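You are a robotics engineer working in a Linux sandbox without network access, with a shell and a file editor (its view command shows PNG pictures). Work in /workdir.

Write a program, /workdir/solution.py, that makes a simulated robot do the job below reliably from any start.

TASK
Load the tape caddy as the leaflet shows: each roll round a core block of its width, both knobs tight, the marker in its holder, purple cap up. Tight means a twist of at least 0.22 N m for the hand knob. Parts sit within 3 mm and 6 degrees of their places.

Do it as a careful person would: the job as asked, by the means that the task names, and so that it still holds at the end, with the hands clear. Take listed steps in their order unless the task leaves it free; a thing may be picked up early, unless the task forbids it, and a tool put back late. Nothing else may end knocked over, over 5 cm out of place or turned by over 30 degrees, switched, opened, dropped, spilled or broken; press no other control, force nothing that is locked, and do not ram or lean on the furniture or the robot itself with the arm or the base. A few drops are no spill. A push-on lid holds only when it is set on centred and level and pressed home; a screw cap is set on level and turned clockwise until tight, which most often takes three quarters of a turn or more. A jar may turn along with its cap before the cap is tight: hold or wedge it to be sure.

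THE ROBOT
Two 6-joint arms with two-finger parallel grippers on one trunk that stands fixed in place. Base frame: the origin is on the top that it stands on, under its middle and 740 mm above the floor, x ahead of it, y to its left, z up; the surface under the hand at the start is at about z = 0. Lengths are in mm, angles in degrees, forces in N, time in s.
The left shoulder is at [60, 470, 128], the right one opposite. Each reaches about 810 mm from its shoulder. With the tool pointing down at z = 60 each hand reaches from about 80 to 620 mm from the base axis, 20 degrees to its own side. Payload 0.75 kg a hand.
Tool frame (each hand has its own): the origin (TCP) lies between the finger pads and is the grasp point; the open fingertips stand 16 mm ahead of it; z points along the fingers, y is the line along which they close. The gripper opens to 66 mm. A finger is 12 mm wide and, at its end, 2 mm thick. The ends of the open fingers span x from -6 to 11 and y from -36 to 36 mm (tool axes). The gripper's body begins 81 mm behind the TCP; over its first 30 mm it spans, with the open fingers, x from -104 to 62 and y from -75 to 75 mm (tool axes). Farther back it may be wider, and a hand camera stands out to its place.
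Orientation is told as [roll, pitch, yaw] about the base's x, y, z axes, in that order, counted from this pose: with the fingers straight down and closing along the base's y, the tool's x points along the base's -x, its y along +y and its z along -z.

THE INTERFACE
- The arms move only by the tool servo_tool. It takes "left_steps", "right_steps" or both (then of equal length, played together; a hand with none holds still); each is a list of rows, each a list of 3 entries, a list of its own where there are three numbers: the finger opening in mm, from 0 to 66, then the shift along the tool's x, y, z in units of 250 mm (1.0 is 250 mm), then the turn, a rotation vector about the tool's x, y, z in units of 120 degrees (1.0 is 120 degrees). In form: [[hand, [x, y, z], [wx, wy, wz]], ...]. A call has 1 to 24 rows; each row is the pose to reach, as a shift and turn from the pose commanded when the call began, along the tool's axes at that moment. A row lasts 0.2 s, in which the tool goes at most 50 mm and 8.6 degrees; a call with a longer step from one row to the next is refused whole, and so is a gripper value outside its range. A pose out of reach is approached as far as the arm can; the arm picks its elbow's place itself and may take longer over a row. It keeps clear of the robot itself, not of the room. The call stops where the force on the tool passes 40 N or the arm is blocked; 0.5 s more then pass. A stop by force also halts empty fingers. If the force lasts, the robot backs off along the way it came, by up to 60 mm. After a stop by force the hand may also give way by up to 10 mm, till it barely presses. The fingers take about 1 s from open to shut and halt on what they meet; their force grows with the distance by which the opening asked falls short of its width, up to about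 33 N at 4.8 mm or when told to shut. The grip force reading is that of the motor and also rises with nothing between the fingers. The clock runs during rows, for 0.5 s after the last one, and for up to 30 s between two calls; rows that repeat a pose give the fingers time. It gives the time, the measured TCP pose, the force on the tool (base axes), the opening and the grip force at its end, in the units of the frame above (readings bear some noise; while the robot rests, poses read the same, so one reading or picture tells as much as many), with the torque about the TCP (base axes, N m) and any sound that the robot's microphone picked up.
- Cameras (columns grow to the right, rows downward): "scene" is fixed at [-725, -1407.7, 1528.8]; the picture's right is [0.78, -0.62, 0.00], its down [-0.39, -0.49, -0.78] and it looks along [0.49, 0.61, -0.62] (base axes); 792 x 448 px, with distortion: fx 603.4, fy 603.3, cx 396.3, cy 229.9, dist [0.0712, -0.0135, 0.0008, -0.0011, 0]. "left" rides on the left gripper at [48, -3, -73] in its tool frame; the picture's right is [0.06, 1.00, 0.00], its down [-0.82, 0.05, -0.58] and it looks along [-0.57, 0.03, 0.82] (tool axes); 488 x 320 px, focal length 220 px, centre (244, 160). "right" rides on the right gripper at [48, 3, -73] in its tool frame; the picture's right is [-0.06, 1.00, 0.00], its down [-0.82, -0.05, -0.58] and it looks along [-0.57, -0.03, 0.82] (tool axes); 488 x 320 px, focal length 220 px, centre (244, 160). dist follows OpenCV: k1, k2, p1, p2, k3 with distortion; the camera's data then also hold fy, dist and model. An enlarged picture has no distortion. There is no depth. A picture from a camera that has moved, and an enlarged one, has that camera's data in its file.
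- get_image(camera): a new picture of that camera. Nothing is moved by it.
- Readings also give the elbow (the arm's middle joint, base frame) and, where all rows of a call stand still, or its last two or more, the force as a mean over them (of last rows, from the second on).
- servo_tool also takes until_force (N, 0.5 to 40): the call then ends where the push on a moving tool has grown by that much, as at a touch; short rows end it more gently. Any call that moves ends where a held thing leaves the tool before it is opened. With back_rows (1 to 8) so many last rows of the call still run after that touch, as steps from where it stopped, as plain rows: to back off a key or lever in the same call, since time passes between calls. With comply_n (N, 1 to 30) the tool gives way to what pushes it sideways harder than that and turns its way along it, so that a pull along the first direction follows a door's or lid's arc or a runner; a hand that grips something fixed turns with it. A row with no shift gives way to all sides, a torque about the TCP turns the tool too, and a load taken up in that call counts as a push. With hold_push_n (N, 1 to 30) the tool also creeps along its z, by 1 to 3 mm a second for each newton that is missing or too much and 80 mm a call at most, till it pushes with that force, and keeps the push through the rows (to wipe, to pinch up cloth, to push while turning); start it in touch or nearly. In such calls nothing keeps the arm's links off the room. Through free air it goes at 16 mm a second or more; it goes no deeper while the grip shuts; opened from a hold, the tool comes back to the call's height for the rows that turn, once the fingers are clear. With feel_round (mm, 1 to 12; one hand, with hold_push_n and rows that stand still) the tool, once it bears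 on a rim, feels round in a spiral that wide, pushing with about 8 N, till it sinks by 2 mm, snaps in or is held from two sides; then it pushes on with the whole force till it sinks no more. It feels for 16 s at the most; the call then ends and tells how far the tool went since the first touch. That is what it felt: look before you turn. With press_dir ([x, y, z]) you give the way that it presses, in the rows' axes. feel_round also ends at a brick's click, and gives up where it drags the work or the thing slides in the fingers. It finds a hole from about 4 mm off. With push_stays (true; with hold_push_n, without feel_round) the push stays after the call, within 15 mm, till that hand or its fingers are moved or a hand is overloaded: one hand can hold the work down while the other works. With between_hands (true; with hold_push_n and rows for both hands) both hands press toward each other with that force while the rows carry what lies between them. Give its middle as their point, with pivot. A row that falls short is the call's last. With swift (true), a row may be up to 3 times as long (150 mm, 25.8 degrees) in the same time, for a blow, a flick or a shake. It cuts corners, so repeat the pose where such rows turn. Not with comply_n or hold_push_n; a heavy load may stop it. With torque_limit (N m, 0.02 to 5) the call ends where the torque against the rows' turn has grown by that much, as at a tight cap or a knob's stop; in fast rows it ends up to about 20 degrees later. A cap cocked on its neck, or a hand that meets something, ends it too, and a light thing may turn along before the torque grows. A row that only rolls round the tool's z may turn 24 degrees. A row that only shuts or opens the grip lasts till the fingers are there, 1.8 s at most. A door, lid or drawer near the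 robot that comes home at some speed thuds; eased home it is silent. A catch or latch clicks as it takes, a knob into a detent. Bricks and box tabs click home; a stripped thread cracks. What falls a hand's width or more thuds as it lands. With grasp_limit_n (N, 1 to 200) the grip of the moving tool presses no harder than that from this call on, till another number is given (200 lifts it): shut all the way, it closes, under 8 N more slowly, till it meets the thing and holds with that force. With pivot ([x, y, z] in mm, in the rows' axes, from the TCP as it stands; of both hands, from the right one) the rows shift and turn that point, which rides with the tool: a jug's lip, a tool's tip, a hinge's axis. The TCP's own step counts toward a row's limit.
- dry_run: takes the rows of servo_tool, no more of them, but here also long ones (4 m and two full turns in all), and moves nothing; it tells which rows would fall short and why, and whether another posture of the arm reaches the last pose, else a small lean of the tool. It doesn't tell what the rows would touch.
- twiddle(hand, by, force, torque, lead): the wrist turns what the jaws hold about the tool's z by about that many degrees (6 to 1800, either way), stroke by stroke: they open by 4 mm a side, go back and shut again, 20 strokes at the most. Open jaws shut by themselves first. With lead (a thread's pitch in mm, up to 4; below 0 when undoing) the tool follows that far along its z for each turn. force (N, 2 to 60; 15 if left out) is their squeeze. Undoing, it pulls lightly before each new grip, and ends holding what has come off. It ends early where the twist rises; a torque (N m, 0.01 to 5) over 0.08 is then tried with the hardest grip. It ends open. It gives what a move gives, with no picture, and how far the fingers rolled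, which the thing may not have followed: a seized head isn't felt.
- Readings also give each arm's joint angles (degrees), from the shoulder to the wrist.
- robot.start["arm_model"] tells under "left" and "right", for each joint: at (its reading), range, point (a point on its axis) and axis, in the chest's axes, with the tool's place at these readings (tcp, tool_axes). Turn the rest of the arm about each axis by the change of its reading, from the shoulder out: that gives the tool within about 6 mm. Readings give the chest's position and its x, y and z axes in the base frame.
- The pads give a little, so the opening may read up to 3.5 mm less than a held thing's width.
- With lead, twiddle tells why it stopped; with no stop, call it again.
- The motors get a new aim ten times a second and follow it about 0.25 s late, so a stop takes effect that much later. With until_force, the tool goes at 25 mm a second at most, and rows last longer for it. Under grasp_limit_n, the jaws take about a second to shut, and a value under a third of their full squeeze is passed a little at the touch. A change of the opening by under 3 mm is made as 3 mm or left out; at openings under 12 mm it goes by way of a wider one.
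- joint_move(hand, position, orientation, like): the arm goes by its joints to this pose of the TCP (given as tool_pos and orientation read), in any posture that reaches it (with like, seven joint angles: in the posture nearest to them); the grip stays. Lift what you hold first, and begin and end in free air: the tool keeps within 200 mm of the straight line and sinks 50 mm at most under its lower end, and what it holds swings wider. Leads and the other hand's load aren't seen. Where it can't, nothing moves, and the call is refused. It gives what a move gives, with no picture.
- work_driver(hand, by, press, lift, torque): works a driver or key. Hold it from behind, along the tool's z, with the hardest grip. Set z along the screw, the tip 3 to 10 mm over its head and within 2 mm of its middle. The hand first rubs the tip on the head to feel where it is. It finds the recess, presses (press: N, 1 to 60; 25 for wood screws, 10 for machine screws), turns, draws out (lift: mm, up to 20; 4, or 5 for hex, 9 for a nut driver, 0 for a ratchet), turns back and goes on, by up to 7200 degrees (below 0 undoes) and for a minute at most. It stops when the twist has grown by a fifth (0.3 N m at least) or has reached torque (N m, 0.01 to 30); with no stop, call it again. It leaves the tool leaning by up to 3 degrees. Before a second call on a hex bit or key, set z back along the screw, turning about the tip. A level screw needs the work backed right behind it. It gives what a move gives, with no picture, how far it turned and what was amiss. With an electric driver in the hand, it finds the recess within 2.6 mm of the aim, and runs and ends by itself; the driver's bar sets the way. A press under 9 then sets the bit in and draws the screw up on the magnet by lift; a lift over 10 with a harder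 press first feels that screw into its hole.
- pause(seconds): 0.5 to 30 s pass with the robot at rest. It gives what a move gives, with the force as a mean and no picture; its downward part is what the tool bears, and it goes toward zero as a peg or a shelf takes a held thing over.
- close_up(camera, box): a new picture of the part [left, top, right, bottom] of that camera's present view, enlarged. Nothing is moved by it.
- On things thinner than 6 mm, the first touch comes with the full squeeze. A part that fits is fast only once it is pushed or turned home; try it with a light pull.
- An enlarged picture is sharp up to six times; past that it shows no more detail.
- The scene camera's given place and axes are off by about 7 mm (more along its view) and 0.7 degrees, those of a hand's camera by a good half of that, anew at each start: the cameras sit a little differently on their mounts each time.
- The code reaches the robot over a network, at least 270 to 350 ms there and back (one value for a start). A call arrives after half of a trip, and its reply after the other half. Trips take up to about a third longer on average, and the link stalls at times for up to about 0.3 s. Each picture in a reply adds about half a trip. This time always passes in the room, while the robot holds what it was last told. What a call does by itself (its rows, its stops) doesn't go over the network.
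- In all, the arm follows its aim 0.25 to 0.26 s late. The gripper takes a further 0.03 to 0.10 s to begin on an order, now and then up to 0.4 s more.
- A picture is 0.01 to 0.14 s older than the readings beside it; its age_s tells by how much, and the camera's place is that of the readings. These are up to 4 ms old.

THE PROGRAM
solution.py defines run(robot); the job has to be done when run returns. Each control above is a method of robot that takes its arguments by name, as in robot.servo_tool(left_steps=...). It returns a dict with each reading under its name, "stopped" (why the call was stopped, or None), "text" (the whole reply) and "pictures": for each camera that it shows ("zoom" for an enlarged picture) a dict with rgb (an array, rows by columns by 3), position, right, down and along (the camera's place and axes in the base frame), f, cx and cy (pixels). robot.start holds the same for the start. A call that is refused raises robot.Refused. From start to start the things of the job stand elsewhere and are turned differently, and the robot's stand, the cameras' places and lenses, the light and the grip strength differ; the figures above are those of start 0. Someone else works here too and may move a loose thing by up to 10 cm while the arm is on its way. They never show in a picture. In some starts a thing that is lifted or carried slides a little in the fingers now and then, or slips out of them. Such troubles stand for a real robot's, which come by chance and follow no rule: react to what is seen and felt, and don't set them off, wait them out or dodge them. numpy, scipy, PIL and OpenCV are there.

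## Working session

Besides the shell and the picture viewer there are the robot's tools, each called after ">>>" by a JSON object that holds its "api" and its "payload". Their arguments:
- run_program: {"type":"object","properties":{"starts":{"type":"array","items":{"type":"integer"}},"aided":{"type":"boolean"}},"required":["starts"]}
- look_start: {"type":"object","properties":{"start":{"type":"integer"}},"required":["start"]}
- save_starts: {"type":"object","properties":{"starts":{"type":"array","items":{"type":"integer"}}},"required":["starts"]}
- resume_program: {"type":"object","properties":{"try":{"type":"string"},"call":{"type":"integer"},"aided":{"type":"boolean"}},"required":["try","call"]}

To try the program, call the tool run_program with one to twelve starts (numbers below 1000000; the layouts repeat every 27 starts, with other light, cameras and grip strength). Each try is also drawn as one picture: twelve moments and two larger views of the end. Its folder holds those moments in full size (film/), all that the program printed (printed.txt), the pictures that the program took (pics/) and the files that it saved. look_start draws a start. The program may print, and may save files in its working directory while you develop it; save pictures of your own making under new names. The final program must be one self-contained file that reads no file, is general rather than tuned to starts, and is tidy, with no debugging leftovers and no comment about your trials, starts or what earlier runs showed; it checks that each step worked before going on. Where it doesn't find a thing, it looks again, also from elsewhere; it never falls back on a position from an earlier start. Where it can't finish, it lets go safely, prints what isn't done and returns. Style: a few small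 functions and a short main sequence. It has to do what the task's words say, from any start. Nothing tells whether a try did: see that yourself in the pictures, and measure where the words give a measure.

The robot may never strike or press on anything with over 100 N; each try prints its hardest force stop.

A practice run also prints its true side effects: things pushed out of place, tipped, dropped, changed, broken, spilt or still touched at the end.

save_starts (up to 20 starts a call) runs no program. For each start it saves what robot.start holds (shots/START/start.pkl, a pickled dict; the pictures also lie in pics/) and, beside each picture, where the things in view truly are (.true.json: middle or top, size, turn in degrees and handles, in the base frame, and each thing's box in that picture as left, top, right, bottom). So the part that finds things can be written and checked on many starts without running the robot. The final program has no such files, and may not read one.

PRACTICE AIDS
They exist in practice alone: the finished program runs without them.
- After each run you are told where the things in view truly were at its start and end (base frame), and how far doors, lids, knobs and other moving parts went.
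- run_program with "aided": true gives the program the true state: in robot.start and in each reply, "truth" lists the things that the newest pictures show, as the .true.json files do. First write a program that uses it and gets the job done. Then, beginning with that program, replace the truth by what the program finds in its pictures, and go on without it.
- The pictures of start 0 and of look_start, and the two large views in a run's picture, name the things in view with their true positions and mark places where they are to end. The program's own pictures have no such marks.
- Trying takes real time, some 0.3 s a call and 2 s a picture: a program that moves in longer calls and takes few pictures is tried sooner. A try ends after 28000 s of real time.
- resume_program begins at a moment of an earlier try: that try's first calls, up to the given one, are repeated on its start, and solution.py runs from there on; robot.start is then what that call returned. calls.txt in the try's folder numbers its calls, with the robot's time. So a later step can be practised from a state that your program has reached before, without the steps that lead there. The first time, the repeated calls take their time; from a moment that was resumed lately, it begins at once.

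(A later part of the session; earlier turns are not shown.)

```bash
cd /workdir && cat src/a_head.py src/b_models.py src/c_vision.py
```

```text
"""Load the tape caddy as its leaflet shows.

Every part has a wire model that is matched to the edges in the hand cameras' pictures.
The arms' reading errors are first calibrated on the caddy. Each arm reaches only its own
rod, so a part for the far rod is handed over by way of a free spot on the table.
Lengths are in mm, poses are 4 x 4 matrices, small motions are twists (shift, rotation vector).
"""
from itertools import product

import cv2
import numpy as np
from scipy.spatial import ConvexHull
from scipy.spatial.transform import Rotation

DEG = np.pi / 180


class Trouble(Exception):
    """A step did not work out."""


# ---------------------------------------------------------------- geometry

def pose(x=0.0, y=0.0, z=0.0, yaw=0.0, pitch=0.0, roll=0.0):
    T = np.eye(4)
    T[:3, :3] = Rotation.from_euler("xyz", [roll, pitch, yaw], degrees=True).as_matrix()
    T[:3, 3] = x, y, z
    return T


DOWN = pose(pitch=180)
inv = np.linalg.inv


def apply(T, points):
    return np.asarray(points, float) @ T[:3, :3].T + T[:3, 3]


def nudged(T, twist):
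    """T, shifted and turned about its own origin along the base's axes."""
    out = T.copy()
    out[:3, :3] = Rotation.from_rotvec(twist[3:]).as_matrix() @ T[:3, :3]
    out[:3, 3] += twist[:3]
    return out


def twist_to(T, goal):
    return np.r_[goal[:3, 3] - T[:3, 3], Rotation.from_matrix(goal[:3, :3] @ T[:3, :3].T).as_rotvec()]


def raised(T, height):
    return nudged(T, np.r_[0, 0, height, 0, 0, 0])


def turn_about(point, axis, angle):
    T = nudged(np.eye(4), np.r_[0, 0, 0, axis * angle])
    T[:3, 3] = point - T[:3, :3] @ point
    return T


def yaw_of(T):
    return np.arctan2(T[1, 0], T[0, 0]) / DEG


def tilt_of(T):
    return np.arccos(np.clip(T[2, 2], -1, 1)) / DEG


def wrapped(angle, period=360):
    return (angle + period / 2) % period - period / 2


def spread(sideways, up, tilt, yaw):
    """Standard deviations of a twist, from mm and degrees."""
    return np.array([sideways, sideways, up, tilt * DEG, tilt * DEG, yaw * DEG])


def circle(radius, x=0.0, y=0.0, lobes=0.0):
    a = np.arange(64) * np.pi / 32
    r = radius + lobes * np.cos(8 * a)
    return np.c_[x + r * np.cos(a), y + r * np.sin(a)]


def rectangle(a, b):
    return np.array([[a, b], [-a, b], [-a, -b], [a, -b]], float)


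def flatted_disc(radius, half_width):
    a = np.linspace(-1, 1, 9) * np.arcsin(half_width / radius)
    arc = radius * np.c_[np.cos(a), np.sin(a)]
    return np.vstack([arc, -arc])


def at_height(outline, z):
    return np.c_[outline, np.full(len(outline), z)]


def trace(outline, z, step=3.0):
    """Evenly spaced points along a closed outline, and the steps between them."""
    closed = at_height(np.vstack([outline, outline[:1]]), z)
    run = np.r_[0, np.cumsum(np.linalg.norm(np.diff(closed, axis=0), axis=1))]
    marks = np.linspace(0, run[-1], max(24, int(run[-1] / step)) + 1)
    ends = np.stack([np.interp(marks, run, c) for c in closed.T], 1)
    return (ends[1:] + ends[:-1]) / 2, np.diff(ends, axis=0)


# ---------------------------------------------------------------- the parts

class Shape:
    """Upright prisms (outline, foot, top) and further rims (outline, height); the first prism is the main one."""

    def __init__(self, name, prisms, rims=(), period=0, colour=None):
        self.name, self.prisms, self.period, self.colour = name, prisms, period, colour
        self.outline, foot, self.top = prisms[0]
        self.either_way_up = foot == 0 and len(prisms) == 1
        self.radius = np.linalg.norm(self.outline, axis=1).max()
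        self.rims = [(outline, top) for outline, _, top in prisms] + list(rims)
        self.points, self.steps = (np.vstack(v) for v in zip(*(trace(*rim) for rim in self.rims)))
        self.hulls = [self.planes(*prism) for prism in prisms]
        rim = trace(self.outline, self.top, 6)[0]
        sides = [trace(outline, z, 8)[0] for outline, foot, top in prisms for z in np.arange(foot, top, 20)]
        self.cloud = np.vstack([self.points] + sides + [rim * [k, k, 1] for k in (0.75, 0.5, 0.25)])

    @staticmethod
    def planes(outline, foot, top):
        sides = ConvexHull(outline[::max(1, len(outline) // 32)]).equations
        return np.vstack([np.insert(sides, 2, 0, axis=1), [0, 0, 1, -top], [0, 0, -1, foot]])

    def edges(self, eye, foot_shows):
        """Points on the rims and on the upright contours as seen from eye, with the steps along them."""
        points, steps = [self.points], [self.steps]
        if foot_shows and self.either_way_up:
            points, steps = points + [[0, 0, self.top] - self.points], steps * 2
        for outline, foot, top in self.prisms:
            side, sight = np.roll(outline, -1, 0) - outline, eye[:2] - outline
            facing = side[:, 1] * sight[:, 0] > side[:, 0] * sight[:, 1]
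            heights = np.arange(top - 2, foot + 2, -2.0)
            for corner in outline[facing != np.roll(facing, 1)]:
                points.append(np.c_[np.tile(corner, (len(heights), 1)), heights])
                steps.append(np.tile([0, 0, 2.0], (len(heights), 1)))
        return np.vstack(points), np.vstack(steps)


class Part:
    def __init__(self, shape, where):
        self.shape, self.pose = shape, where


def assembly(base, parts):
    """One shape, in the base's frame, of a part and the parts that stand on it."""
    prisms, rims = [], []
    for part in [base] + parts:
        T, shape = inv(base.pose) @ part.pose, part.shape
        turn, shift, lift = T[:2, :2].T, T[:2, 3], T[2, 3]
        prisms += [(outline @ turn + shift, foot + lift, top + lift) for outline, foot, top in shape.prisms]
        rims += [(outline @ turn + shift, z + lift) for outline, z in shape.rims[len(shape.prisms):]]
    return Shape(base.shape.name, prisms, rims, base.shape.period)


def block(name, height):
    return Shape(name, [(flatted_disc(36.5, 16.8), 0, height - 0.4)], [(circle(8.3), height)], 180, WOOD)


def roll(name, diameter, height, colour):
    rims = [(circle(40.7), height - 0.2), (circle(37.9), height - 0.2)]
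    return Shape(name, [(circle(diameter / 2 - 0.2), 0, height - 0.5)], rims, 0, colour)


def tray():
    shape = Shape("tray", [(rectangle(124, 179), 0, 14)], period=180, colour=WOOD)
    walls = [rectangle(3, 180) + (x, 0) for x in (-122, 122)] + [rectangle(125, 3) + (0, y) for y in (-177, 177)]
    shape.hulls, shape.cloud = [shape.planes(wall, 0, 14.5) for wall in walls], shape.points
    return shape


ROD_X, ROD_Y, HOLDER_X = 18.1, 75.0, -58.0
TRAY_FLOOR, PLATE_TOP, HOLDER_TOP, SHOULDER_TOP, YOKE_TOP, STUD_TOP = 6.0, 18.0, 47.0, 121.0, 135.0, 143.0

WOOD = (208, 166, 108)
CADDY = Shape("caddy", [(rectangle(79.5, 139.5), 0, 16.7), (circle(13.7, HOLDER_X), 17, 46.7)]
              + [(circle(radius, ROD_X, y), foot, top) for y in (-ROD_Y, ROD_Y)
                 for radius, foot, top in ((7.9, 17, 118.8), (3.7, 121, 142.1))],
              [(rectangle(79.5, 139.5), 2.5)], 180, (75, 100, 135))
TRAY = tray()
THICK, THIN = block("thick core block", 50), block("thin core block", 25)
BLUE, GREEN = roll("blue tape", 102, 50, (64, 98, 168)), roll("green tape", 104, 25, (54, 130, 68))
RED, ORANGE = roll("red tape", 98, 50, (175, 62, 50)), roll("orange tape", 100, 50, (215, 110, 36))
YELLOW = roll("yellow tape", 102, 25, (212, 170, 36))
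YOKE = Shape("yoke", [(rectangle(96.8, 15.9), 0, 13.6)], [(circle(4.6, x), 14) for x in (-ROD_Y, ROD_Y)], 180, (75, 75, 75))
STAR = circle(16.1, lobes=1.05)
KNOB = Shape("hand knob", [(STAR, 4.8, 21)], [(STAR, 4.8)], 45, (205, 85, 77))
MARKER = Shape("marker", [(circle(7.8), 114.5, 118), (circle(9.75), 80, 114.5), (circle(9.1), 0, 80)],
               [(circle(9.1), 0)], 0, (120, 74, 156))
ROLLS = (BLUE, GREEN, RED, ORANGE, YELLOW)


# ---------------------------------------------------------------- pictures

FINGER = ((16, 6, 3), (-10, 13, 11), (-45, 25, 22), (-75, 25, 24))  # z, half width, thickness
PAD_X = 2.5


def finger_hulls(gap, margin):
    """The two fingers as bounding planes in the tool frame."""
    hulls = []
    for side in (-1, 1):
        corners = [(PAD_X + x, side * (gap / 2 + y), z) for z, half, thick in FINGER for x in (-half, half) for y in (0, thick)]
        hulls.append(ConvexHull(corners).equations - [0, 0, 0, margin])
    return hulls


def behind(points, eye, hull):
    """Which points does a convex body hide from eye?"""
    outside = hull[:, :3] @ points.T + hull[:, 3:]
    rate = hull[:, :3] @ eye[:, None] + hull[:, 3:] - outside
    crossing = -outside / np.where(np.abs(rate) < 1e-9, 1e-9, rate)
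    return np.where(rate < 0, crossing, 0).max(0) < np.where(rate >= 0, crossing, 1).min(0)


class View:
    """One picture of a hand camera, with the arm's readings at that moment."""

    def __init__(self, arm, picture):
        self.arm, self.joints, self.read_tool, self.gap = arm, arm.joints(), arm.read_tool(), arm.gap()
        self.image = cv2.GaussianBlur(picture["rgb"].astype(np.float32), (0, 0), 0.7)
        self.focal, self.centre = picture["f"], np.array([picture["cx"], picture["cy"]]) - 0.5
        u, _, vt = np.linalg.svd(np.array([picture[k] for k in ("right", "down", "along")]).T)
        camera = pose(*picture["position"])
        camera[:3, :3] = u @ vt
        self.mount = inv(self.read_tool) @ camera
        self.blind = np.zeros(self.image.shape[:2], np.uint8)
        self.lifted = arm.held and arm.held.shape
        self.update()

    def update(self):
        self.tool = self.arm.bend(self.joints) @ self.read_tool
        self.camera = self.tool @ nudged(self.mount, self.arm.errors[MOUNT])
        self.fingers = finger_hulls(self.gap, self.arm.doubt)

    def project(self, points):
        local = apply(inv(self.camera), points)
        depth = np.maximum(local[..., 2], 1e-3)
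        return self.centre + self.focal * local[..., :2] / depth[..., None], depth

    def sample(self, pixels):
        return cv2.remap(self.image, pixels.astype(np.float32), None, cv2.INTER_LINEAR, borderMode=cv2.BORDER_REPLICATE)

    def shows(self, points, parts=()):
        """Which points lie in the picture, hidden neither by a finger nor by one of the parts?"""
        pixels, depth = self.project(points)
        seen = (depth > 15) & (pixels > 3).all(1) & (pixels < np.array(self.image.shape[1::-1]) - 4).all(1)
        seen[seen] = self.blind[tuple(pixels[seen, ::-1].round().astype(int).T)] == 0
        hulls = [hull @ inv(self.tool) for hull in self.fingers]
        hulls += [hull @ inv(part.pose) + [0, 0, 0, 0.7] for part in parts for hull in part.shape.hulls]
        for hull in hulls:
            if seen.any():
                seen[seen] = ~behind(points[seen], self.camera[:3, 3], hull)
        return seen

    def edges(self, part, others):
        """The points on the part's edges that the picture shows, with the steps along them."""
        foot_shows = part.shape is self.lifted or tilt_of(part.pose) > 12
        points, steps = part.shape.edges(apply(inv(part.pose), self.camera[:3, 3]), foot_shows)
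        points = apply(part.pose, points)
        seen = self.shows(points, [part] + [other for other in others if other is not part])
        return points[seen], steps[seen] @ part.pose[:3, :3].T

    def overlook(self, parts):
        """From now on, ignore the edges that these parts account for."""
        for pixel in np.vstack([self.project(self.edges(part, parts)[0])[0] for part in parts]):
            cv2.circle(self.blind, pixel.round().astype(int).tolist(), 3, 1, -1)


def nearest_edges(view, pixels, normals, reach):
    """The offset (pixels) and clearness (0 to 1) of the likeliest edge across each model point."""
    offsets = np.arange(-np.ceil(reach) - 1.5, np.ceil(reach) + 1.6, 0.5)
    line = pixels[:, None] + offsets[:, None] * normals[:, None]
    along = np.c_[-normals[:, 1], normals[:, 0]][:, None]
    left, middle, right = (view.sample(line + k * along) for k in (-1.5, 0, 1.5))
    colour = (left + middle + right) / 3
    slope = np.linalg.norm(colour[:, 2:] - colour[:, :-2], axis=2)
    askew = np.linalg.norm(left - right, axis=2)[:, 1:-1] / 3
    contrast = ((slope - askew) / (colour.mean(2)[:, 1:-1] + 40))[:, 1:-1]
    peak = (slope[:, 1:-1] >= slope[:, 2:]) & (slope[:, 1:-1] > slope[:, :-2])
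    merit = peak * np.sqrt(np.clip(contrast, 0, 0.2)) * np.exp(-(offsets[2:-2] / reach) ** 2)
    row, best = np.arange(len(pixels)), merit.argmax(1)
    a, b, c = (slope[row, best + k] for k in range(3))
    offset = offsets[best + 2] + np.clip(0.25 * (a - c) / np.minimum(a - 2 * b + c, -1e-6), -0.5, 0.5)
    return offset, np.clip((contrast[row, best] - 0.012) / 0.04, 0, 1) * peak[row, best]


def edge_evidence(view, part, others, reach):
    """Normal equations for a twist of the part, the length of its edges in view and how much of that matches."""
    points, steps = view.edges(part, others)
    if len(points) < 8:
        return np.zeros((6, 6)), np.zeros(6), 0.0, 0.0
    pixels, depth = view.project(points)
    tangents = view.project(points + steps)[0] - pixels
    length = np.linalg.norm(tangents, axis=1) + 1e-9
    normals = np.c_[tangents[:, 1], -tangents[:, 0]] / length[:, None]
    scale = view.focal / depth
    reach = np.clip(reach * np.median(scale), 2, 30)
    offset, clearness = nearest_edges(view, pixels, normals, reach)
    pull = np.c_[normals, -(normals * (pixels - view.centre)).sum(1) / view.focal] * scale[:, None]
    pull = pull @ view.camera[:3, :3].T
    rows = np.c_[pull, np.cross(points - part.pose[:3, 3], pull)]
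    noise = np.hypot(0.5, 0.25 * scale)
    share = np.minimum(length / 6, 1)
    weight = share * clearness / noise ** 2 / (1 + (offset / np.maximum(noise, reach / 3)) ** 2)
    matched = share @ (np.sqrt(clearness) * (np.abs(offset) < 2 * noise))
    return rows.T @ (weight[:, None] * rows), rows.T @ (weight * offset), share.sum(), matched


def softened(view, part, H, g):
    """The normal equations, allowing for what calibration leaves of the camera's error."""
    lever = np.eye(6)
    lever[:3, 3:] = np.cross(np.eye(3), part.pose[:3, 3] - view.camera[:3, 3]).T
    slack = inv(np.eye(6) + H @ lever @ np.diag(spread(0.3, 0.3, 0.08, 0.08) ** 2) @ lever.T)
    return slack @ H, slack @ g


def fit(part, views, others, prior, reaches=(6, 4, 2.5, 1.5, 1, 1), axes=np.eye(3)):
    """Move the part onto its edges in the views, by about prior along axes; gives the share that then matches."""
    start, slack = part.pose, np.kron(np.eye(2), axes) / prior
    stiffness = slack @ slack.T
    if not part.shape.period:
        stiffness[3:, 3:] += 1e8 * np.outer(start[:3, 2], start[:3, 2])
    for reach in reaches:
        H, g, seen, matched = stiffness, stiffness @ twist_to(part.pose, start), 0.0, 0.0
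        for view in views:
            h, pull, length, good = edge_evidence(view, part, others, reach)
            h, pull = softened(view, part, h, pull)
            H, g, seen, matched = H + h, g + pull, seen + length, matched + good
        part.pose = nudged(part.pose, np.linalg.solve(H, g))
    return matched / (seen + 3)
```

```bash
cd /workdir && cat src/d_search.py src/e_arm.py src/f_calib.py
```

```text
# ---------------------------------------------------------------- finding things

def likeness(colours, reference):
    """1 for the reference's tint, falling to 0 for other tints, whatever the brightness."""
    tint = [np.asarray(c) / (np.max(c, axis=-1, keepdims=True) + 1) for c in (colours, reference)]
    return np.exp(-((tint[0] - tint[1]) ** 2).sum(-1) / 0.25 ** 2)


def face_points(shape):
    """Points on the top face of a shape."""
    rim = trace(shape.outline, shape.top)[0]
    rim = rim[::max(1, len(rim) // 24)]
    return rim * [0.9, 0.9, 1] if shape in ROLLS else rim * [0.7, 0.7, 1]


def plan_maps(views, grid, colour, cell, others=()):
    """Over a grid of points: edge strength in eight directions, and likeness to a colour."""
    maps, count = np.zeros((9,) + grid.shape[:2], np.float32), np.full(grid.shape[:2], 0.5, np.float32)
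    for view in views:
        near = np.abs(grid[..., :2] - view.camera[:2, 3]).max(2) < 1.3 * view.camera[2, 3] + 30
        if min(near.any(0).sum(), near.any(1).sum()) < 4:
            continue
        box = tuple(slice(index.min(), index.max() + 1) for index in np.nonzero(near))
        coarse = grid[box][::2, ::2]
        seen = view.shows(coarse.reshape(-1, 3), others).reshape(coarse.shape[:2])
        seen = cv2.resize(seen.astype(np.uint8), grid[box].shape[1::-1], interpolation=cv2.INTER_NEAREST) > 0
        plan = cv2.GaussianBlur(view.sample(view.project(grid[box])[0]), (0, 0), 0.8)
        dx, dy = (slope[seen].T for slope in np.gradient(plan, axis=(0, 1)))
        slopes = np.array([((dx * np.cos(a) + dy * np.sin(a)) ** 2).sum(0) for a in np.arange(8) * np.pi / 8])
        slopes /= np.maximum(slopes.max(0), (0.02 * cell * (plan[seen].mean(1) + 40)) ** 2)
        maps[:, box[0], box[1]][:, seen] += np.vstack([slopes - np.roll(slopes, 4, axis=0), likeness(plan[seen], colour)])
        count[box] += seen
    return maps / count


def direction_of(steps):
    """The plan map for edges that run along these steps."""
    return np.round(np.arctan2(steps[:, 0], -steps[:, 1]) / np.pi * 8).astype(int) % 8


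def candidates(views, shape, area, level, count):
    """The likeliest poses of a shape within area (x and y from, to), where level(points) is the surface's height."""
    cell, radius = 4.0 if shape.radius > 100 else 2.0, shape.radius
    pad = int(radius / cell) + 2
    axes = [np.arange(low - pad * cell, high + pad * cell, cell) for low, high in (area[:2], area[2:])]
    grid = np.stack(np.meshgrid(*axes, [0.0], indexing="ij"), -1)[:, :, 0]
    grid[..., 2] = level(grid) + shape.top
    maps, grid = plan_maps(views, grid, shape.colour, cell), grid[pad:-pad, pad:-pad]
    on_top, face = np.flatnonzero(np.abs(shape.points[:, 2] - shape.top) < 1.5), face_points(shape)
    on_top, size = on_top[::max(1, len(on_top) // 70)], grid.shape[:2]
    best, best_yaw = np.full(size, -9.0), np.zeros(size)
    for yaw in np.arange(0, shape.period or 1, 1.5 * cell / radius / DEG) - shape.period / 2:
        T, score = pose(yaw=yaw), np.zeros(size, np.float32)
        directions = direction_of(apply(T, shape.steps[on_top]))
        for layers, points, weight in ((directions, shape.points[on_top], 1.0), ([8] * len(face), face, 0.6)):
            for layer, (i, j) in zip(layers, np.round(apply(T, points)[:, :2] / cell).astype(int) + pad):
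                score += maps[layer, i:i + size[0], j:j + size[1]] * np.float32(weight / len(points))
        best_yaw[score > best] = yaw
        best = np.maximum(best, score)
    found = []
    for _ in range(count):
        at = np.unravel_index(best.argmax(), size)
        found.append(pose(*grid[at][:2], grid[at][2] - shape.top, best_yaw[at]))
        best[np.linalg.norm(grid[..., :2] - grid[at][:2], axis=2) < 20] = -9
    return found


def attitudes(shape):
    """The ways in which a shape may be turned, a few mm apart at its rim."""
    step = max(8.0, 7 / np.hypot(shape.radius, shape.top / 2) / DEG)
    count = int(4 * np.pi / (step * DEG) ** 2)
    return [pose(yaw=137.5 * k, pitch=np.arccos(1 - 2 * k / count) / DEG) @ pose(yaw=spin)
            for k in range(count // 2 + 5 if shape.either_way_up else count) for spin in np.arange(0, shape.period or 1, step)]


def template(shape, T):
    """What shows of a shape at T from above: points, and for each the plan map that tells of it."""
    eye = apply(inv(T), [0, 0, 400])
    points, steps = shape.edges(eye, True)
    steps = steps @ T[:3, :3].T
    seen = np.abs(steps[:, 2]) < np.linalg.norm(steps[:, :2], axis=1)
    for hull in shape.hulls:
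        seen &= ~behind(points, eye, hull + [0, 0, 0, 0.7])
    seen = np.flatnonzero(seen)[np.linspace(0, seen.sum() - 1, 45).astype(int)]
    face = face_points(shape)[::3]
    return apply(T, np.vstack([points[seen], face])), np.r_[direction_of(steps[seen]), [8] * len(face)]


def tumbled_candidates(views, shape, area, others, count):
    """The likeliest poses of a shape that may lie anyhow within area, on the table or on top of other things."""
    cell, storeys = np.array([4.0, 4.0, 8.0]), 18
    pad = int(np.hypot(shape.radius, shape.top / 2) / cell[0]) + 2
    axes = [np.arange(low - pad * cell[0], high + pad * cell[0], cell[0]) for low, high in (area[:2], area[2:])]
    grid = np.stack(np.meshgrid(*axes, np.arange(storeys + pad + 1) * cell[2], indexing="ij"), -1)
    maps = np.stack([plan_maps(views, grid[:, :, k], shape.colour, cell[0], others) for k in range(grid.shape[2])], 1)
    grid, turns = np.moveaxis(grid[pad:-pad, pad:-pad, :storeys], 2, 0), []
    best, best_turn = np.full(grid.shape[:3], -99, np.float32), np.zeros(grid.shape[:3], int)
    for T in attitudes(shape):
        T = T @ pose(z=-shape.top / 2)
        T = raised(T, -apply(T, shape.cloud)[:, 2].min())
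        points, layers = template(shape, T)
        score = np.zeros_like(best)
        for layer, (i, j, k) in zip(layers, np.maximum(np.round(points / cell).astype(int) + [pad, pad, 0], 0)):
            score += maps[layer, k:k + storeys, i:i + best.shape[1], j:j + best.shape[2]]
        best_turn[score > best] = len(turns)
        best = np.maximum(best, score)
        turns.append(T)
    found = []
    for _ in range(count):
        at = np.unravel_index(best.argmax(), best.shape)
        found.append(pose(*grid[at]) @ turns[best_turn[at]])
        note("   cand", grid[at], best[at] / len(points))  #DBG
        best[np.linalg.norm((grid - grid[at]) / cell, axis=3) < 2.1] = -99
    return found


def face_colour(views, part, others):
    """The median colour of the part's top face, or None where no view shows it."""
    points = apply(part.pose, face_points(part.shape))
    colours = [view.sample(view.project(points)[0][None])[0][view.shows(points, others)] for view in views]
    return np.median(np.vstack(colours), axis=0) if sum(map(len, colours)) >= 6 else None


def rating(part, views, others, tumbled=False):
    """Fit a part to the views, sliding it level unless tumbled, and tell how well its edges and colour agree."""
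    prior, trust = (spread(6, 6, 8, 8), 0.93) if tumbled else (spread(6, 0.3, 0.05, 10), 1)
    match = trust * fit(part, views, others, prior, (7, 4, 2.5, 1.5, 1))
    colour = face_colour(views, part, others)
    return 0.0 if colour is None else match * likeness(colour, part.shape.colour) ** 0.25


def best_fit(part, views, others, prior, motions, **options):
    """Fit the part from where it is, or from where one of the motions takes it if that matches clearly better."""
    tries = [Part(part.shape, motion @ part.pose) for motion in [np.eye(4), *motions]]
    matches = [fit(probe, views, others, prior, **options) for probe in tries]
    doubts = [0.03 * (probe is not tries[0]) + 0.005 * tilt_of(inv(part.pose) @ probe.pose) for probe in tries]
    best = np.argmax(np.subtract(matches, doubts))
    part.pose = tries[best].pose
    return matches[best]

# ---------------------------------------------------------------- the arms

OPEN = 66.0
SPAN, HAND_LENGTH = 606.0, 200.0  # from the shoulder to the wrist at full stretch, and on to the TCP
ELBOW_LIMIT = 515.0               # in y; the wall on the left is not far beyond
JOINTS = [0, 1, 3, 4, 5, 6]
FRICTION = np.array([0, -1.5, -0.5, 0, 0.25, 0]) * DEG  # motion lost in each joint between sinking and rising
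OFFSETS, SAG, MOUNT = slice(0, 6), slice(6, 8), slice(8, 14)
ERROR_SPREAD = np.r_[np.full(6, 2 * DEG), 0.5 * DEG, 0.5 * DEG, spread(3, 3, 0.4, 0.4)]


class Link:
    """The robot's controls, with the latest readings kept."""

    def __init__(self, robot):
        self.robot, self.state = robot, robot.start

    def call(self, control, **arguments):
        try:
            reply = getattr(self.robot, control)(**arguments)
        except self.robot.Refused as refusal:
            raise Trouble(f"{control} was refused: {refusal}") from refusal
        if "left_tool_pos" in reply:
            self.state = reply
        return reply


class Arm:
    def __init__(self, link, name):
        self.link, self.name = link, name
        self.side = 1 if name == "left" else -1
        self.model = link.robot.start["arm_model"][name]
        self.chest = np.array(link.robot.start["chest position"])
        self.shoulder = self.chest + self.model["point"][1]
        self.errors = np.zeros(14)  # joint offsets, sag of shoulder and elbow, camera mount
        self.doubt = 6.0            # how far the fingers may be from where the camera expects them
        self.asked_gap = OPEN
        self.held, self.grip = None, None  # the part in the hand and its pose in the tool frame
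        self.passing = False               # it is held only to be put down again
        self.tried = []                    # poses of the tool that are better not used again

    def read(self, key):
        return self.link.state[f"{self.name}_{key}"]

    def joints(self):
        return np.array(self.read("joint angles"))[JOINTS]

    def gap(self):
        return self.read("finger_gap")

    def read_tool(self):
        return pose(*self.read("tool_pos"), *self.read("orientation")[::-1]) @ DOWN

    def chain(self, joints):
        """A point on each joint's axis, the axes and the tool's pose at these joint angles."""
        T, points, axes = pose(*self.chest), [], []
        for j, angle in zip(JOINTS, joints):
            point, axis = np.array(self.model["point"][j]), np.array(self.model["axis"][j])
            points.append(apply(T, point))
            axes.append(T[:3, :3] @ axis)
            T = T @ turn_about(point, axis, (angle - self.model["at"][j]) * DEG)
        tool = pose(*self.model["tcp"])
        tool[:3, :3] = np.array(self.model["tool_axes"]).T
        return np.array(points), np.array(axes), T @ tool

    def error_angles(self, points, axes):
        """How each joint's true angle depends on the offsets and the sag."""
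        table = np.eye(6, 8)
        for k, j in enumerate((1, 2)):
            table[j, 6 + k] = np.cross(points[4] - points[j], [0, 0, -1]) @ axes[j] / 500
        return table

    def bend(self, joints):
        """The motion that takes a pose as read to the true one."""
        points, axes, _ = self.chain(joints)
        T = np.eye(4)
        for point, axis, angle in zip(points, axes, self.error_angles(points, axes) @ self.errors[:8]):
            T = T @ turn_about(point, axis, angle)
        return T

    def tool(self):
        return self.bend(self.joints()) @ self.read_tool()

    def bearing(self, T):
        return np.arctan2(*(T[:3, 3] - self.shoulder)[1::-1]) / DEG

    def to_wrist(self, T):
        return apply(T, [0, 0, -HAND_LENGTH]) - self.shoulder

    def drawn_in(self, T):
        """T, moved level toward the shoulder if it would stretch the arm."""
        line = self.to_wrist(T)
        excess = max(0, 1 - np.sqrt(max(0, (SPAN - 4) ** 2 - line[2] ** 2)) / np.hypot(*line[:2]))
        return nudged(T, np.r_[-excess * line[:2], 0, 0, 0, 0])

    def at_ease(self, T):
        """With the tool at T, is the wrist bent downward and the elbow off the wall?"""
        line = self.to_wrist(T)
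        across = np.cross([0, 0, 1], line) / np.hypot(*line[:2])
        elbow = Rotation.from_rotvec(-across * np.arccos(min(np.linalg.norm(line) / SPAN, 1))).apply(line)
        elbow *= SPAN / 2 / np.linalg.norm(line)
        return np.cross(across, line - elbow) @ T[:3, 2] > 0.1 * SPAN and self.shoulder[1] + elbow[1] < ELBOW_LIMIT

    def look(self):
        return View(self, self.link.call("get_image", camera=self.name)["pictures"][self.name])

    def rates(self, joints):
        """The tool's twist for a turn of each joint by one radian."""
        points, axes, tool = self.chain(joints)
        return np.vstack([np.cross(axes, tool[:3, 3] - points).T, axes.T])

    def rows(self, poses):
        """The rows that lead through these true poses."""
        joints, read, rows, turn = self.joints(), self.read_tool(), [], np.zeros(3)
        remainder, scale = inv(self.chain(joints)[2]) @ read, spread(1, 1, 0.3, 0.3)
        for T in poses:
            miss = twist_to(self.bend(joints) @ self.chain(joints)[2] @ remainder, self.drawn_in(T)) / scale
            rates = self.rates(joints) / scale[:, None]
            joints = joints + np.linalg.solve(rates.T @ rates + 200 * np.eye(6), rates.T @ miss) / DEG
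            aim = self.drawn_in(inv(self.bend(joints)) @ T)
            shift, shortest = twist_to(np.eye(4), inv(read) @ aim).reshape(2, 3)
            turn = shortest if shortest @ turn > -1 else shortest * (1 - 2 * np.pi / np.linalg.norm(shortest))
            rows.append([self.asked_gap, (shift / 250).round(6).tolist(), (turn / DEG / 120).round(6).tolist()])
        return {f"{self.name}_steps": rows}

    def command(self, control, **arguments):
        reply = self.link.call(control, **arguments)
        if self.held:
            self.held.pose = self.tool() @ self.grip
        if reply["stopped"]: note("stopped", self.name, reply["stopped"][:110].replace("the force on the tool changed by as much as was asked; the commanded pose now lies","TOUCH"), self.tool()[:3, 3], self.read("ft_force"))  #DBG
        return reply

    def follow(self, poses, **options):
        """Gives why the arm was stopped on its way through the poses, or None."""
        return self.command("servo_tool", **self.rows(poses), **options)["stopped"]

    def jaws(self, gap):
        self.asked_gap = float(np.clip(gap, 0, OPEN))
        self.follow([self.tool()] * 2)

    def roll(self, angle, rows, **options):
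        """Turn the hand about its own axis, clockwise as it looks; True if the torque limit ended the turn."""
        steps = [[self.asked_gap, [0, 0, 0], [0, 0, angle * (k + 1) / rows / 120]] for k in range(rows)]
        return "torque" in (self.command("servo_tool", **{f"{self.name}_steps": steps}, **options)["stopped"] or "")

    def path(self, start, goal, step=40.0, turn=7.6):
        """Poses on the straight way to goal; the wrist turns the way round that its joint allows."""
        first, last = (wrapped(yaw_of(T @ DOWN) + 40 * self.side) for T in (start, goal))
        rest = twist_to(start, nudged(goal, np.r_[0, 0, 0, 0, 0, (first - last) * DEG]))
        angle = np.hypot(last - first, np.linalg.norm(rest[3:]) / DEG)
        count = int(max(np.linalg.norm(rest[:3]) / step, angle / turn)) + 1
        return [nudged(nudged(start, t * rest), np.r_[0, 0, 0, 0, 0, t * (last - first) * DEG])
                for t in np.arange(1, count + 1) / count]

    def glide(self, poses):
        if stopped := self.follow(poses):
            raise Trouble(f"the {self.name} arm was stopped: {stopped}")

    def move(self, goal, step=40.0):
        while len(poses := self.path(self.tool(), goal, step)) > 23:
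            self.glide(poses[:20])
            if np.linalg.norm(twist_to(self.tool(), self.drawn_in(poses[19])) / spread(60, 60, 20, 20)) > 1:
                raise Trouble(f"the {self.name} arm fell short")
        self.glide(poses + poses[-1:])

    def rise(self, height):
        self.move(raised(self.tool(), height), step=5)

    def lift(self, height):
        """Rise straight out of a tight place: each joint first takes up its friction, then all start together."""
        start, slack = self.tool(), self.rates(self.joints()) @ FRICTION
        self.glide([nudged(T, slack) for T in [start] + self.path(start, raised(start, height), 10)])

    def feel(self, goal, within=1.5):
        """Go slowly down to goal, but not on past a second touch; gives how far above it the hand then is."""
        touches = 0
        for _ in range(4):
            start = self.tool()
            step = max(4.0, np.linalg.norm(twist_to(start, goal)[:3]) / 22)
            stopped = self.follow(self.path(start, goal, step), until_force=11 + 4 * touches)
            touches += bool(stopped) or self.read("ft_force")[2] > 7
            short = self.tool()[2, 3] - goal[2, 3]
            note("feel", twist_to(self.tool(), goal) / spread(1, 1, 1, 1), self.read("ft_force"))  #DBG
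            if touches == 2 or short < within + 3 * touches:
                break
        if self.read("ft_force")[2] > 7:
            self.rise(5)
        return short

    def settle(self, goal, within=0.7, tries=8):
        """Come to goal with every joint moving as it will on the way down, so that friction is taken up."""
        rates = self.rates(self.joints())
        sinking = np.linalg.lstsq(rates, [0, 0, -1, 0, 0, 0], rcond=None)[0] / DEG
        back = -rates @ (np.where(sinking < -0.02, -1, 1) * [0.6, 2.2, 1.8, 1.0, 1.3, 1.0] * DEG)
        back[2] = max(back[2], 18)
        for attempt in range(tries):
            error = twist_to(self.tool(), goal if attempt else raised(goal, 14))
            if attempt > 1: note("  settle", error / spread(1, 1, 1, 1))  #DBG
            if attempt > 1 and (np.abs(error) < spread(within, 2.5, 0.6, 0.5 * within + 0.1)).all():
                break
            aim = nudged(self.tool(), error * (1 if attempt < 3 else 0.7))
            way = self.path(self.tool(), nudged(aim, back * 0.7))
            self.glide(way + [nudged(aim, back * k) for k in (1, 1, 0.7, 0.4, 0.2, 0, 0)])

    def tries_near(self, goal):
        return sum(np.linalg.norm(twist_to(goal, T) / spread(15, 15, 12, 12)) < 1 for T in self.tried)

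    def reaches(self, goal):
        if np.linalg.norm(self.to_wrist(goal)) > SPAN - 20:
            return False
        rows = self.rows(self.path(self.tool(), goal, 100, 20))
        return "fall short" not in self.link.call("dry_run", **rows)["text"]

# ---------------------------------------------------------------- calibration

CADDY_AREA = (270, 510, -120, 120)


def camera_rates(view, origin):
    """The camera's twist about origin for a change in each of its arm's errors."""
    points, axes, _ = view.arm.chain(view.joints)
    joints = np.vstack([np.cross(axes, origin - points).T, axes.T]) @ view.arm.error_angles(points, axes)
    tool = view.tool[:3, :3]
    mount = np.block([[tool, np.cross(tool.T, origin - view.camera[:3, 3]).T], [np.zeros((3, 3)), tool]])
    return np.hstack([joints, mount])


def adjust(arms, views, parts, evidence):
    """One least-squares step for the arms' errors and the places of parts that stand level."""
    first = {arm: 14 * k for k, arm in enumerate(arms)}
    first.update({part: 14 * len(arms) + 3 * k for k, part in enumerate(parts)})
    stiffness = np.r_[np.tile(ERROR_SPREAD, len(arms)), np.tile([100, 100, 0.2], len(parts))] ** -2.0
    H = np.diag(stiffness)
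    g = -stiffness * np.concatenate([arm.errors for arm in arms] + [np.zeros(3 * len(parts))])
    level = np.eye(6)[:, [0, 1, 5]]
    for view in views:
        for part in parts:
            h, pull = evidence(view, part)
            rates = np.hstack([-camera_rates(view, part.pose[:3, 3]), level])
            at = np.r_[first[view.arm] + np.arange(14), first[part] + np.arange(3)]
            H[np.ix_(at, at)] += rates.T @ h @ rates
            g[at] += rates.T @ pull
    step = np.linalg.solve(H, g)
    for arm in arms:
        arm.errors = arm.errors + step[first[arm]:][:14]
    for part in parts:
        part.pose = nudged(part.pose, level @ step[first[part]:][:3])
    for view in views:
        view.update()


def refine(arms, views, parts, reaches):
    """Adjust the arms' errors and the parts' places to the edges in all views."""
    for reach in reaches:
        adjust(arms, views, parts, lambda view, part: softened(view, part, *edge_evidence(view, part, parts, reach)[:2]))


def caddy_as_seen(view):
    """The caddy's pose in the camera's frame, from this picture alone, or None."""
    tries = [Part(CADDY, T) for T in candidates([view], CADDY, CADDY_AREA, lambda grid: 0, 4)]
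    matches = [fit(part, [view], [], spread(30, 20, 5, 8), (25, 18, 12, 8, 5, 3, 2, 1.5, 1)) for part in tries]
    return inv(view.camera) @ tries[np.argmax(matches)].pose if max(matches) > 0.7 else None


def calibrate(arms, views):
    """Find the caddy and the arms' errors together; None if too few views show it."""
    sights = {view: T for view in views if (T := caddy_as_seen(view)) is not None}
    if min(sum(view.arm is arm for view in sights) for arm in arms) < 3:
        return None
    seen = [view.camera @ T for view, T in sights.items()]
    caddy = Part(CADDY, pose(*np.median([T[:2, 3] for T in seen], axis=0), 0, np.median([yaw_of(T) for T in seen])))

    def evidence(view, part):
        miss, sigma = twist_to(part.pose, view.camera @ sights[view]), spread(1.5, 1.5, 0.7, 0.4)
        h = np.diag(sigma ** -2.0) / (1 + ((miss / sigma) ** 2).sum() / 20)
        return h, h @ miss

    for _ in range(8):
        adjust(arms, list(sights), [caddy], evidence)
    for view in views:
        view.update()
    refine(arms, views, [caddy], (6, 4, 2.5, 1.5, 1, 1))
    for arm in arms:
        arm.doubt = 2.0
    return caddy
```

```bash
cd /workdir && cat src/g_scene.py src/i_job.py
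```

```text
# ---------------------------------------------------------------- the scene

# Poses to look from: x, distance to the arm's own side, z, yaw toward the middle, pitch.
CADDY_LOOKS = np.array([(250, 90, 250, 0, 0), (330, 150, 240, 70, 0), (390, 100, 210, 90, 0), (390, 70, 200, 125, 0),
                        (380, 160, 220, 90, -20), (350, 50, 200, 45, 0), (270, 10, 190, -10, 0), (240, 40, 210, 20, 15)])
TABLE_LOOKS = np.array([(200, 130, 250, -10, 0), (215, 275, 260, 0, 12), (320, 290, 280, 0, 0), (430, 330, 230, 0, 0),
                        (340, 310, 260, -85, 0), (310, 400, 260, 100, 0), (330, 300, 260, 165, 0)])
ELSEWHERE = (15, 10, 12, 20, 0)
REST = (280, 350, 260, 45, 0)
TABLE = (60, 620, -580, 580)
LOOSE = [THICK] * 3 + [THIN] * 2 + list(ROLLS) + [YOKE, KNOB, KNOB, MARKER]
HAND = (((-15, -75, -111), (15, 75, -74)), ((25, -22, -111), (62, 22, -62)),
        ((-104, -22, -135), (-60, 22, -95)), ((-35, -35, -230), (35, 35, -111)))
HAND_CORNERS = np.array([corner for box in HAND for corner in product(*zip(*box))])


def posture(arm, x, y, z, yaw, pitch):
    return pose(x, arm.side * y, z, -arm.side * yaw, pitch) @ DOWN


def hand_hulls(gap):
    boxes = [np.vstack([np.c_[-np.eye(3), low], np.c_[np.eye(3), np.negative(high)]]) for low, high in HAND]
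    return finger_hulls(gap, 0) + boxes


def overlap(a, b):
    """Does the core of part b lie within part a?"""
    core, hull = apply(inv(a.pose) @ b.pose, face_points(b.shape) * [1, 1, 0.5]), a.shape.hulls[0]
    solid = np.linalg.norm(core[:, :2], axis=1) > 40 if a.shape in ROLLS else True
    return (solid & ((core @ hull[:, :3].T + hull[:, 3]).max(1) < -3)).any()


class Scene:
    """Both arms and all that they have seen."""

    def __init__(self, robot):
        link = Link(robot)
        self.arms = self.left, self.right = Arm(link, "left"), Arm(link, "right")
        self.caddy, self.parts, self.loaded = None, [], []

    def partner(self, arm):
        return self.left if arm is self.right else self.right

    def others(self, part):
        return [other for other in self.parts if other is not part]

    def level(self, points):
        """The height of what a part would stand on."""
        height = np.zeros(points.shape[:-1])
        for part in self.parts:
            if part.shape in (TRAY, CADDY):
                over = (np.abs(apply(inv(part.pose), points)[..., :2]) < part.shape.outline[0]).all(-1)
                height[over] = TRAY_FLOOR if part.shape is TRAY else PLATE_TOP
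        return height

    def lowest(self, points):
        """How far the lowest of the points is over the table, a tray's floor or the caddy's plate."""
        return (points[:, 2] - self.level(points)).min()

    def clearance(self, arm, tools, gap, ignored=None):
        """The least distance of the hand, and of what it holds, from everything else at these poses."""
        cloud = np.vstack([apply(part.pose, part.shape.cloud) for part in self.parts if part not in (arm.held, ignored)])
        bodies = [(np.eye(4), hull) for hull in hand_hulls(gap)]
        bodies += [(arm.grip, hull) for hull in arm.held.shape.hulls] if arm.held else []
        return min((apply(inv(tool @ frame), cloud) @ hull[:, :3].T + hull[:, 3]).max(1).min()
                   for tool in tools for frame, hull in bodies)

    def travel(self, arm, goal):
        """Rise as far as needed, cross over and come down to goal."""
        start = arm.tool()
        for height in np.arange(min(start[2, 3], goal[2, 3], 320), 330, 8):
            ends = [raised(T, max(0, height - T[2, 3])) for T in (start, goal)]
            if not self.parts or self.clearance(arm, ends[:1] + arm.path(*ends, 20), arm.asked_gap) > 18:
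                break
        for waypoint in (*ends, goal):
            if np.linalg.norm(twist_to(arm.tool(), waypoint) / spread(12, 10, 3, 3)) > 1:
                arm.move(waypoint)

    def rest(self, arm):
        """Take the arm back to its own side."""
        if arm.side * arm.tool()[1, 3] < REST[1] - 80:
            self.travel(arm, posture(arm, *REST))

    def tour(self, arm, looks):
        self.rest(self.partner(arm))
        arm.asked_gap = OPEN
        self.travel(arm, posture(arm, *looks[0]))
        views = [arm.look()]
        for look in looks[1:]:
            arm.move(posture(arm, *look))
            views.append(arm.look())
        return views

    def look_again(self, looks):
        """New pictures by both arms, from other poses than at first."""
        return self.tour(self.right, looks + ELSEWHERE) + self.tour(self.left, looks + ELSEWHERE)

    def look_at(self, arm, T, turn):
        """A picture of the place T from above, with the hand turned by so much from the arm's bearing."""
        self.rest(self.partner(arm))
        distance = np.linalg.norm(T[:2, 3] - arm.shoulder[:2])
        lean = np.interp(distance, (200, 340, 500, 640), (35, 0, 0, -30))  # neither folds nor stretches the arm
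        self.travel(arm, pose(*T[:2, 3], 0, arm.bearing(T), lean) @ pose(yaw=turn) @ pose(-60, 0, 220) @ DOWN)
        return arm.look()

    def find(self, shapes, views, area, others, guesses=()):
        """Those of the shapes that the views show, standing within area or near a guess, clear of the other parts."""
        tries = [Part(shape, T) for shape in dict.fromkeys(shapes)
                 for T in [*guesses, *candidates(views, shape, area, self.level, shapes.count(shape) + 3)]]
        ratings = {part: rating(part, views, others, tilt_of(part.pose) > 0.5) for part in tries}
        found, solid = [], [other for other in others if other.shape not in (TRAY, CADDY)]
        for part in sorted(tries, key=ratings.get, reverse=True):
            wanted = sum(other.shape is part.shape for other in found) < shapes.count(part.shape)
            if wanted and ratings[part] > 0.45 and not any(overlap(part, b) or overlap(b, part) for b in solid + found):
                found.append(part)
                note("found", part.shape.name, apply(part.pose, [0, 0, part.shape.top / 2]), tilt_of(part.pose), ratings[part], face_colour(views, part, others))  #DBG
        return found

    def missing(self):
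        shapes = [part.shape for part in self.parts]
        return [shape for shape in dict.fromkeys(LOOSE) for _ in range(LOOSE.count(shape) - shapes.count(shape))]

    def survey(self):
        """Calibrate on the caddy, then find the trays and every loose part."""
        tours = {arm: self.tour(arm, np.vstack([CADDY_LOOKS, TABLE_LOOKS])) for arm in (self.right, self.left)}
        near = [view for tour in tours.values() for view in tour[:len(CADDY_LOOKS)]]
        self.caddy = calibrate(self.arms, near) or calibrate(self.arms, near + self.look_again(CADDY_LOOKS))
        if not self.caddy:
            raise Trouble("the caddy was not found")
        self.parts, views = [self.caddy], tours[self.right] + tours[self.left]
        for view in views:
            view.update()
        for arm, tour in tours.items():
            area = (230, 530, 300 * arm.side - 120, 300 * arm.side + 120)
            self.parts.append(Part(TRAY, candidates(tour, TRAY, area, lambda grid: 0, 1)[0]))
            rating(self.parts[-1], tour, self.parts)
        self.parts += self.find(LOOSE, views, TABLE, self.parts)
        refine(self.arms, views, [part for part in self.parts if part.shape not in (TRAY, MARKER)], (3, 2, 1.5, 1))
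        for arm in self.arms: note(arm.name, arm.errors[:8] / DEG, arm.errors[8:11], arm.errors[11:] / DEG)  #DBG
        note("caddy", self.caddy.pose[:3, 3], yaw_of(self.caddy.pose))  #DBG
        if self.missing():
            self.parts += self.find(self.missing(), self.look_again(TABLE_LOOKS), TABLE, self.parts)
        if self.missing():
            raise Trouble("not found: " + ", ".join(shape.name for shape in self.missing()))

    def locate(self, part, views, area):
        """Put the part where the views show it within area, standing or not; False if they don't."""
        others = self.others(part)
        for view in views:
            view.overlook(others)
        guesses = [part.pose @ pose(yaw=yaw) for yaw in range(0, part.shape.period or 1, 15)]
        found = self.find([part.shape], views, area, others, guesses + tumbled_candidates(views, part.shape, area, others, 12))
        snap(self, f"locate {self.parts.index(part)} {len(views)}")  #DBG
        for view in views * len(found): show(view, found, f"locate{views.index(view)}")  #DBG
        if found:
            part.pose = found[0].pose
        return bool(found)

    def search(self, arm, part):
        """Look for a part round its last place, then all over the table."""
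        arm.asked_gap = OPEN
        views = [self.look_at(arm, part.pose, turn) for turn in (-120, -40, 40, 120)]
        if not (self.locate(part, views, np.repeat(part.pose[:2, 3], 2) + [-130, 130, -130, 130])
                or self.locate(part, self.look_again(np.vstack([CADDY_LOOKS[:3], TABLE_LOOKS])), TABLE)):
            raise Trouble(f"the {part.shape.name} was not found anywhere")

    def confirm(self, arm, part, needed):
        """Look at a standing part again and tell whether it is still there; if not, search for it."""
        probe, view = Part(part.shape, part.pose), arm.look()
        match = rating(probe, [view], self.others(part))
        show(view, [probe], "confirm")  #DBG
        note("confirm", part.shape.name, match, twist_to(part.pose, probe.pose) / spread(1, 1, 1, 1))  #DBG
        if match > needed:
            part.pose = probe.pose
        else:
            self.search(arm, part)
        return match > needed

    def move_caddy(self, where):
        motion = pose(*where[:2, 3], 0, yaw_of(where)) @ inv(self.caddy.pose)
        for part in [self.caddy] + self.loaded:
            part.pose = motion @ part.pose

    def fit_caddy(self, views, prior, motions):
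        """Fit the caddy together with its load; gives its pose as seen and how well that matches."""
        probe = Part(assembly(self.caddy, self.loaded), self.caddy.pose)
        others = [part for part in self.others(self.caddy) if part not in self.loaded]
        match = best_fit(probe, views, others, prior, motions)
        show(views[0], [probe] + others, "caddy", 1)  #DBG
        return probe.pose, match

    def caddy_in(self, view):
        """The caddy's pose as this view shows it, or None if it isn't there."""
        for radius, needed in ((5, 0.5), (2.5, 0.62)):
            shifts = [pose(*shift) for shift in circle(radius)[::8]]
            seen, match = self.fit_caddy([view], spread(2, 1, 0.3, 1), shifts)
            note("caddy_in", match, twist_to(self.caddy.pose, seen) / spread(1, 1, 1, 1))  #DBG
            if match < needed:
                return None
            self.move_caddy(seen)
        return seen

    def search_caddy(self, arm):
        """Find the caddy anew with an empty hand."""
        views, fits = self.tour(arm, CADDY_LOOKS[[0, 1, 5, 6]] + ELSEWHERE), []
        for start in [self.caddy.pose, *candidates(views, CADDY, CADDY_AREA, lambda grid: 0, 3)]:
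            self.move_caddy(start)
            fits.append(self.fit_caddy(views, spread(8, 0.1, 0.02, 5), [pose(*shift) for shift in circle(8)[::8]]))
        note("search_caddy", np.array([f[1] for f in fits]))  #DBG
        self.move_caddy(max(fits, key=lambda entry: entry[1])[0])


# ---------------------------------------------------------------- the job

LEFT_ROD, RIGHT_ROD = (ROD_X, ROD_Y), (ROD_X, -ROD_Y)
# The leaflet's steps: the part, its place on the caddy and its height over the plate.
LEAFLET = ((THICK, LEFT_ROD, 0), (THIN, RIGHT_ROD, 0), (BLUE, LEFT_ROD, 0), (GREEN, RIGHT_ROD, 0),
           (THICK, LEFT_ROD, 50), (THICK, RIGHT_ROD, 25), (RED, LEFT_ROD, 50), (ORANGE, RIGHT_ROD, 25),
           (THIN, RIGHT_ROD, 75), (YELLOW, RIGHT_ROD, 75), (YOKE, (ROD_X, 0), SHOULDER_TOP - PLATE_TOP),
           (KNOB, LEFT_ROD, YOKE_TOP - PLATE_TOP), (KNOB, RIGHT_ROD, YOKE_TOP - PLATE_TOP), (MARKER, (HOLDER_X, 0), 0))
# Where the aim is put at each attempt, from the measured place.
AIMS = ((0, 0), (0, 0), (0, 0), (1.3, 0), (-1.3, 0), (0, 0), (0, 1.3), (0, -1.3), (0, 0))


def recover(scene, part):
    """Get the hand clear after a mishap, and find the part again unless it is still well held."""
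    arm = min(scene.arms, key=lambda arm: (not arm.held, np.linalg.norm(twist_to(arm.tool(), part.pose)[:3])))
    if arm.held and gripping(arm):
        arm.lift(25)
        try:
            regard(scene, arm)
            return
        except Trouble:
            set_down(scene, arm)
    else:
        release(arm, 12)
    scene.search(arm, part)


def load(scene, shape, point, height):
    """Carry out one step of the leaflet, trying again where something goes wrong."""
    arm = scene.left if point[1] > 0 else scene.right
    loose = [part for part in scene.parts if part.shape is shape and part not in scene.loaded]
    part = min(loose, key=lambda part: arm.side * part.pose[0, 3])
    for attempt, aim in enumerate(AIMS):
        try:
            if attempt:
                recover(scene, part)
            (fasten if shape is KNOB else insert)(scene, arm, part, pose(*point, PLATE_TOP + height, 90), pose(*aim))
            scene.loaded.append(part)
            return
        except Trouble as trouble:
            print(f"Trying again: {trouble}")
            note("TROUBLE", trouble)  #DBG
            snap(scene, "trouble")  #DBG
    raise Trouble(f"the {shape.name} could not be put in its place")


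def withdraw(scene):
    """Put down what is still held and take both hands clear."""
    for arm in sorted(scene.arms, key=lambda arm: not arm.held):
        try:
            if arm.held:
                set_down(scene, arm)
            elif arm.gap() < OPEN - 20:
                release(arm, 12)
            scene.rest(arm)
        except Trouble as trouble:
            print(f"The {arm.name} hand is not clear: {trouble}")


def run(robot):
    scene = Scene(robot)
    try:
        scene.survey()
        for step in LEAFLET:
            snap(scene, f"step {len(scene.loaded)}")  #DBG
            load(scene, *step)
        print("The caddy is loaded.")
    except Trouble as trouble:
        left = ", ".join(shape.name for shape, _, _ in LEAFLET[len(scene.loaded):])
        print(f"Not finished: {trouble}. Not in place: {left}.")
        note("GAVE UP", trouble)  #DBG
    withdraw(scene)
```

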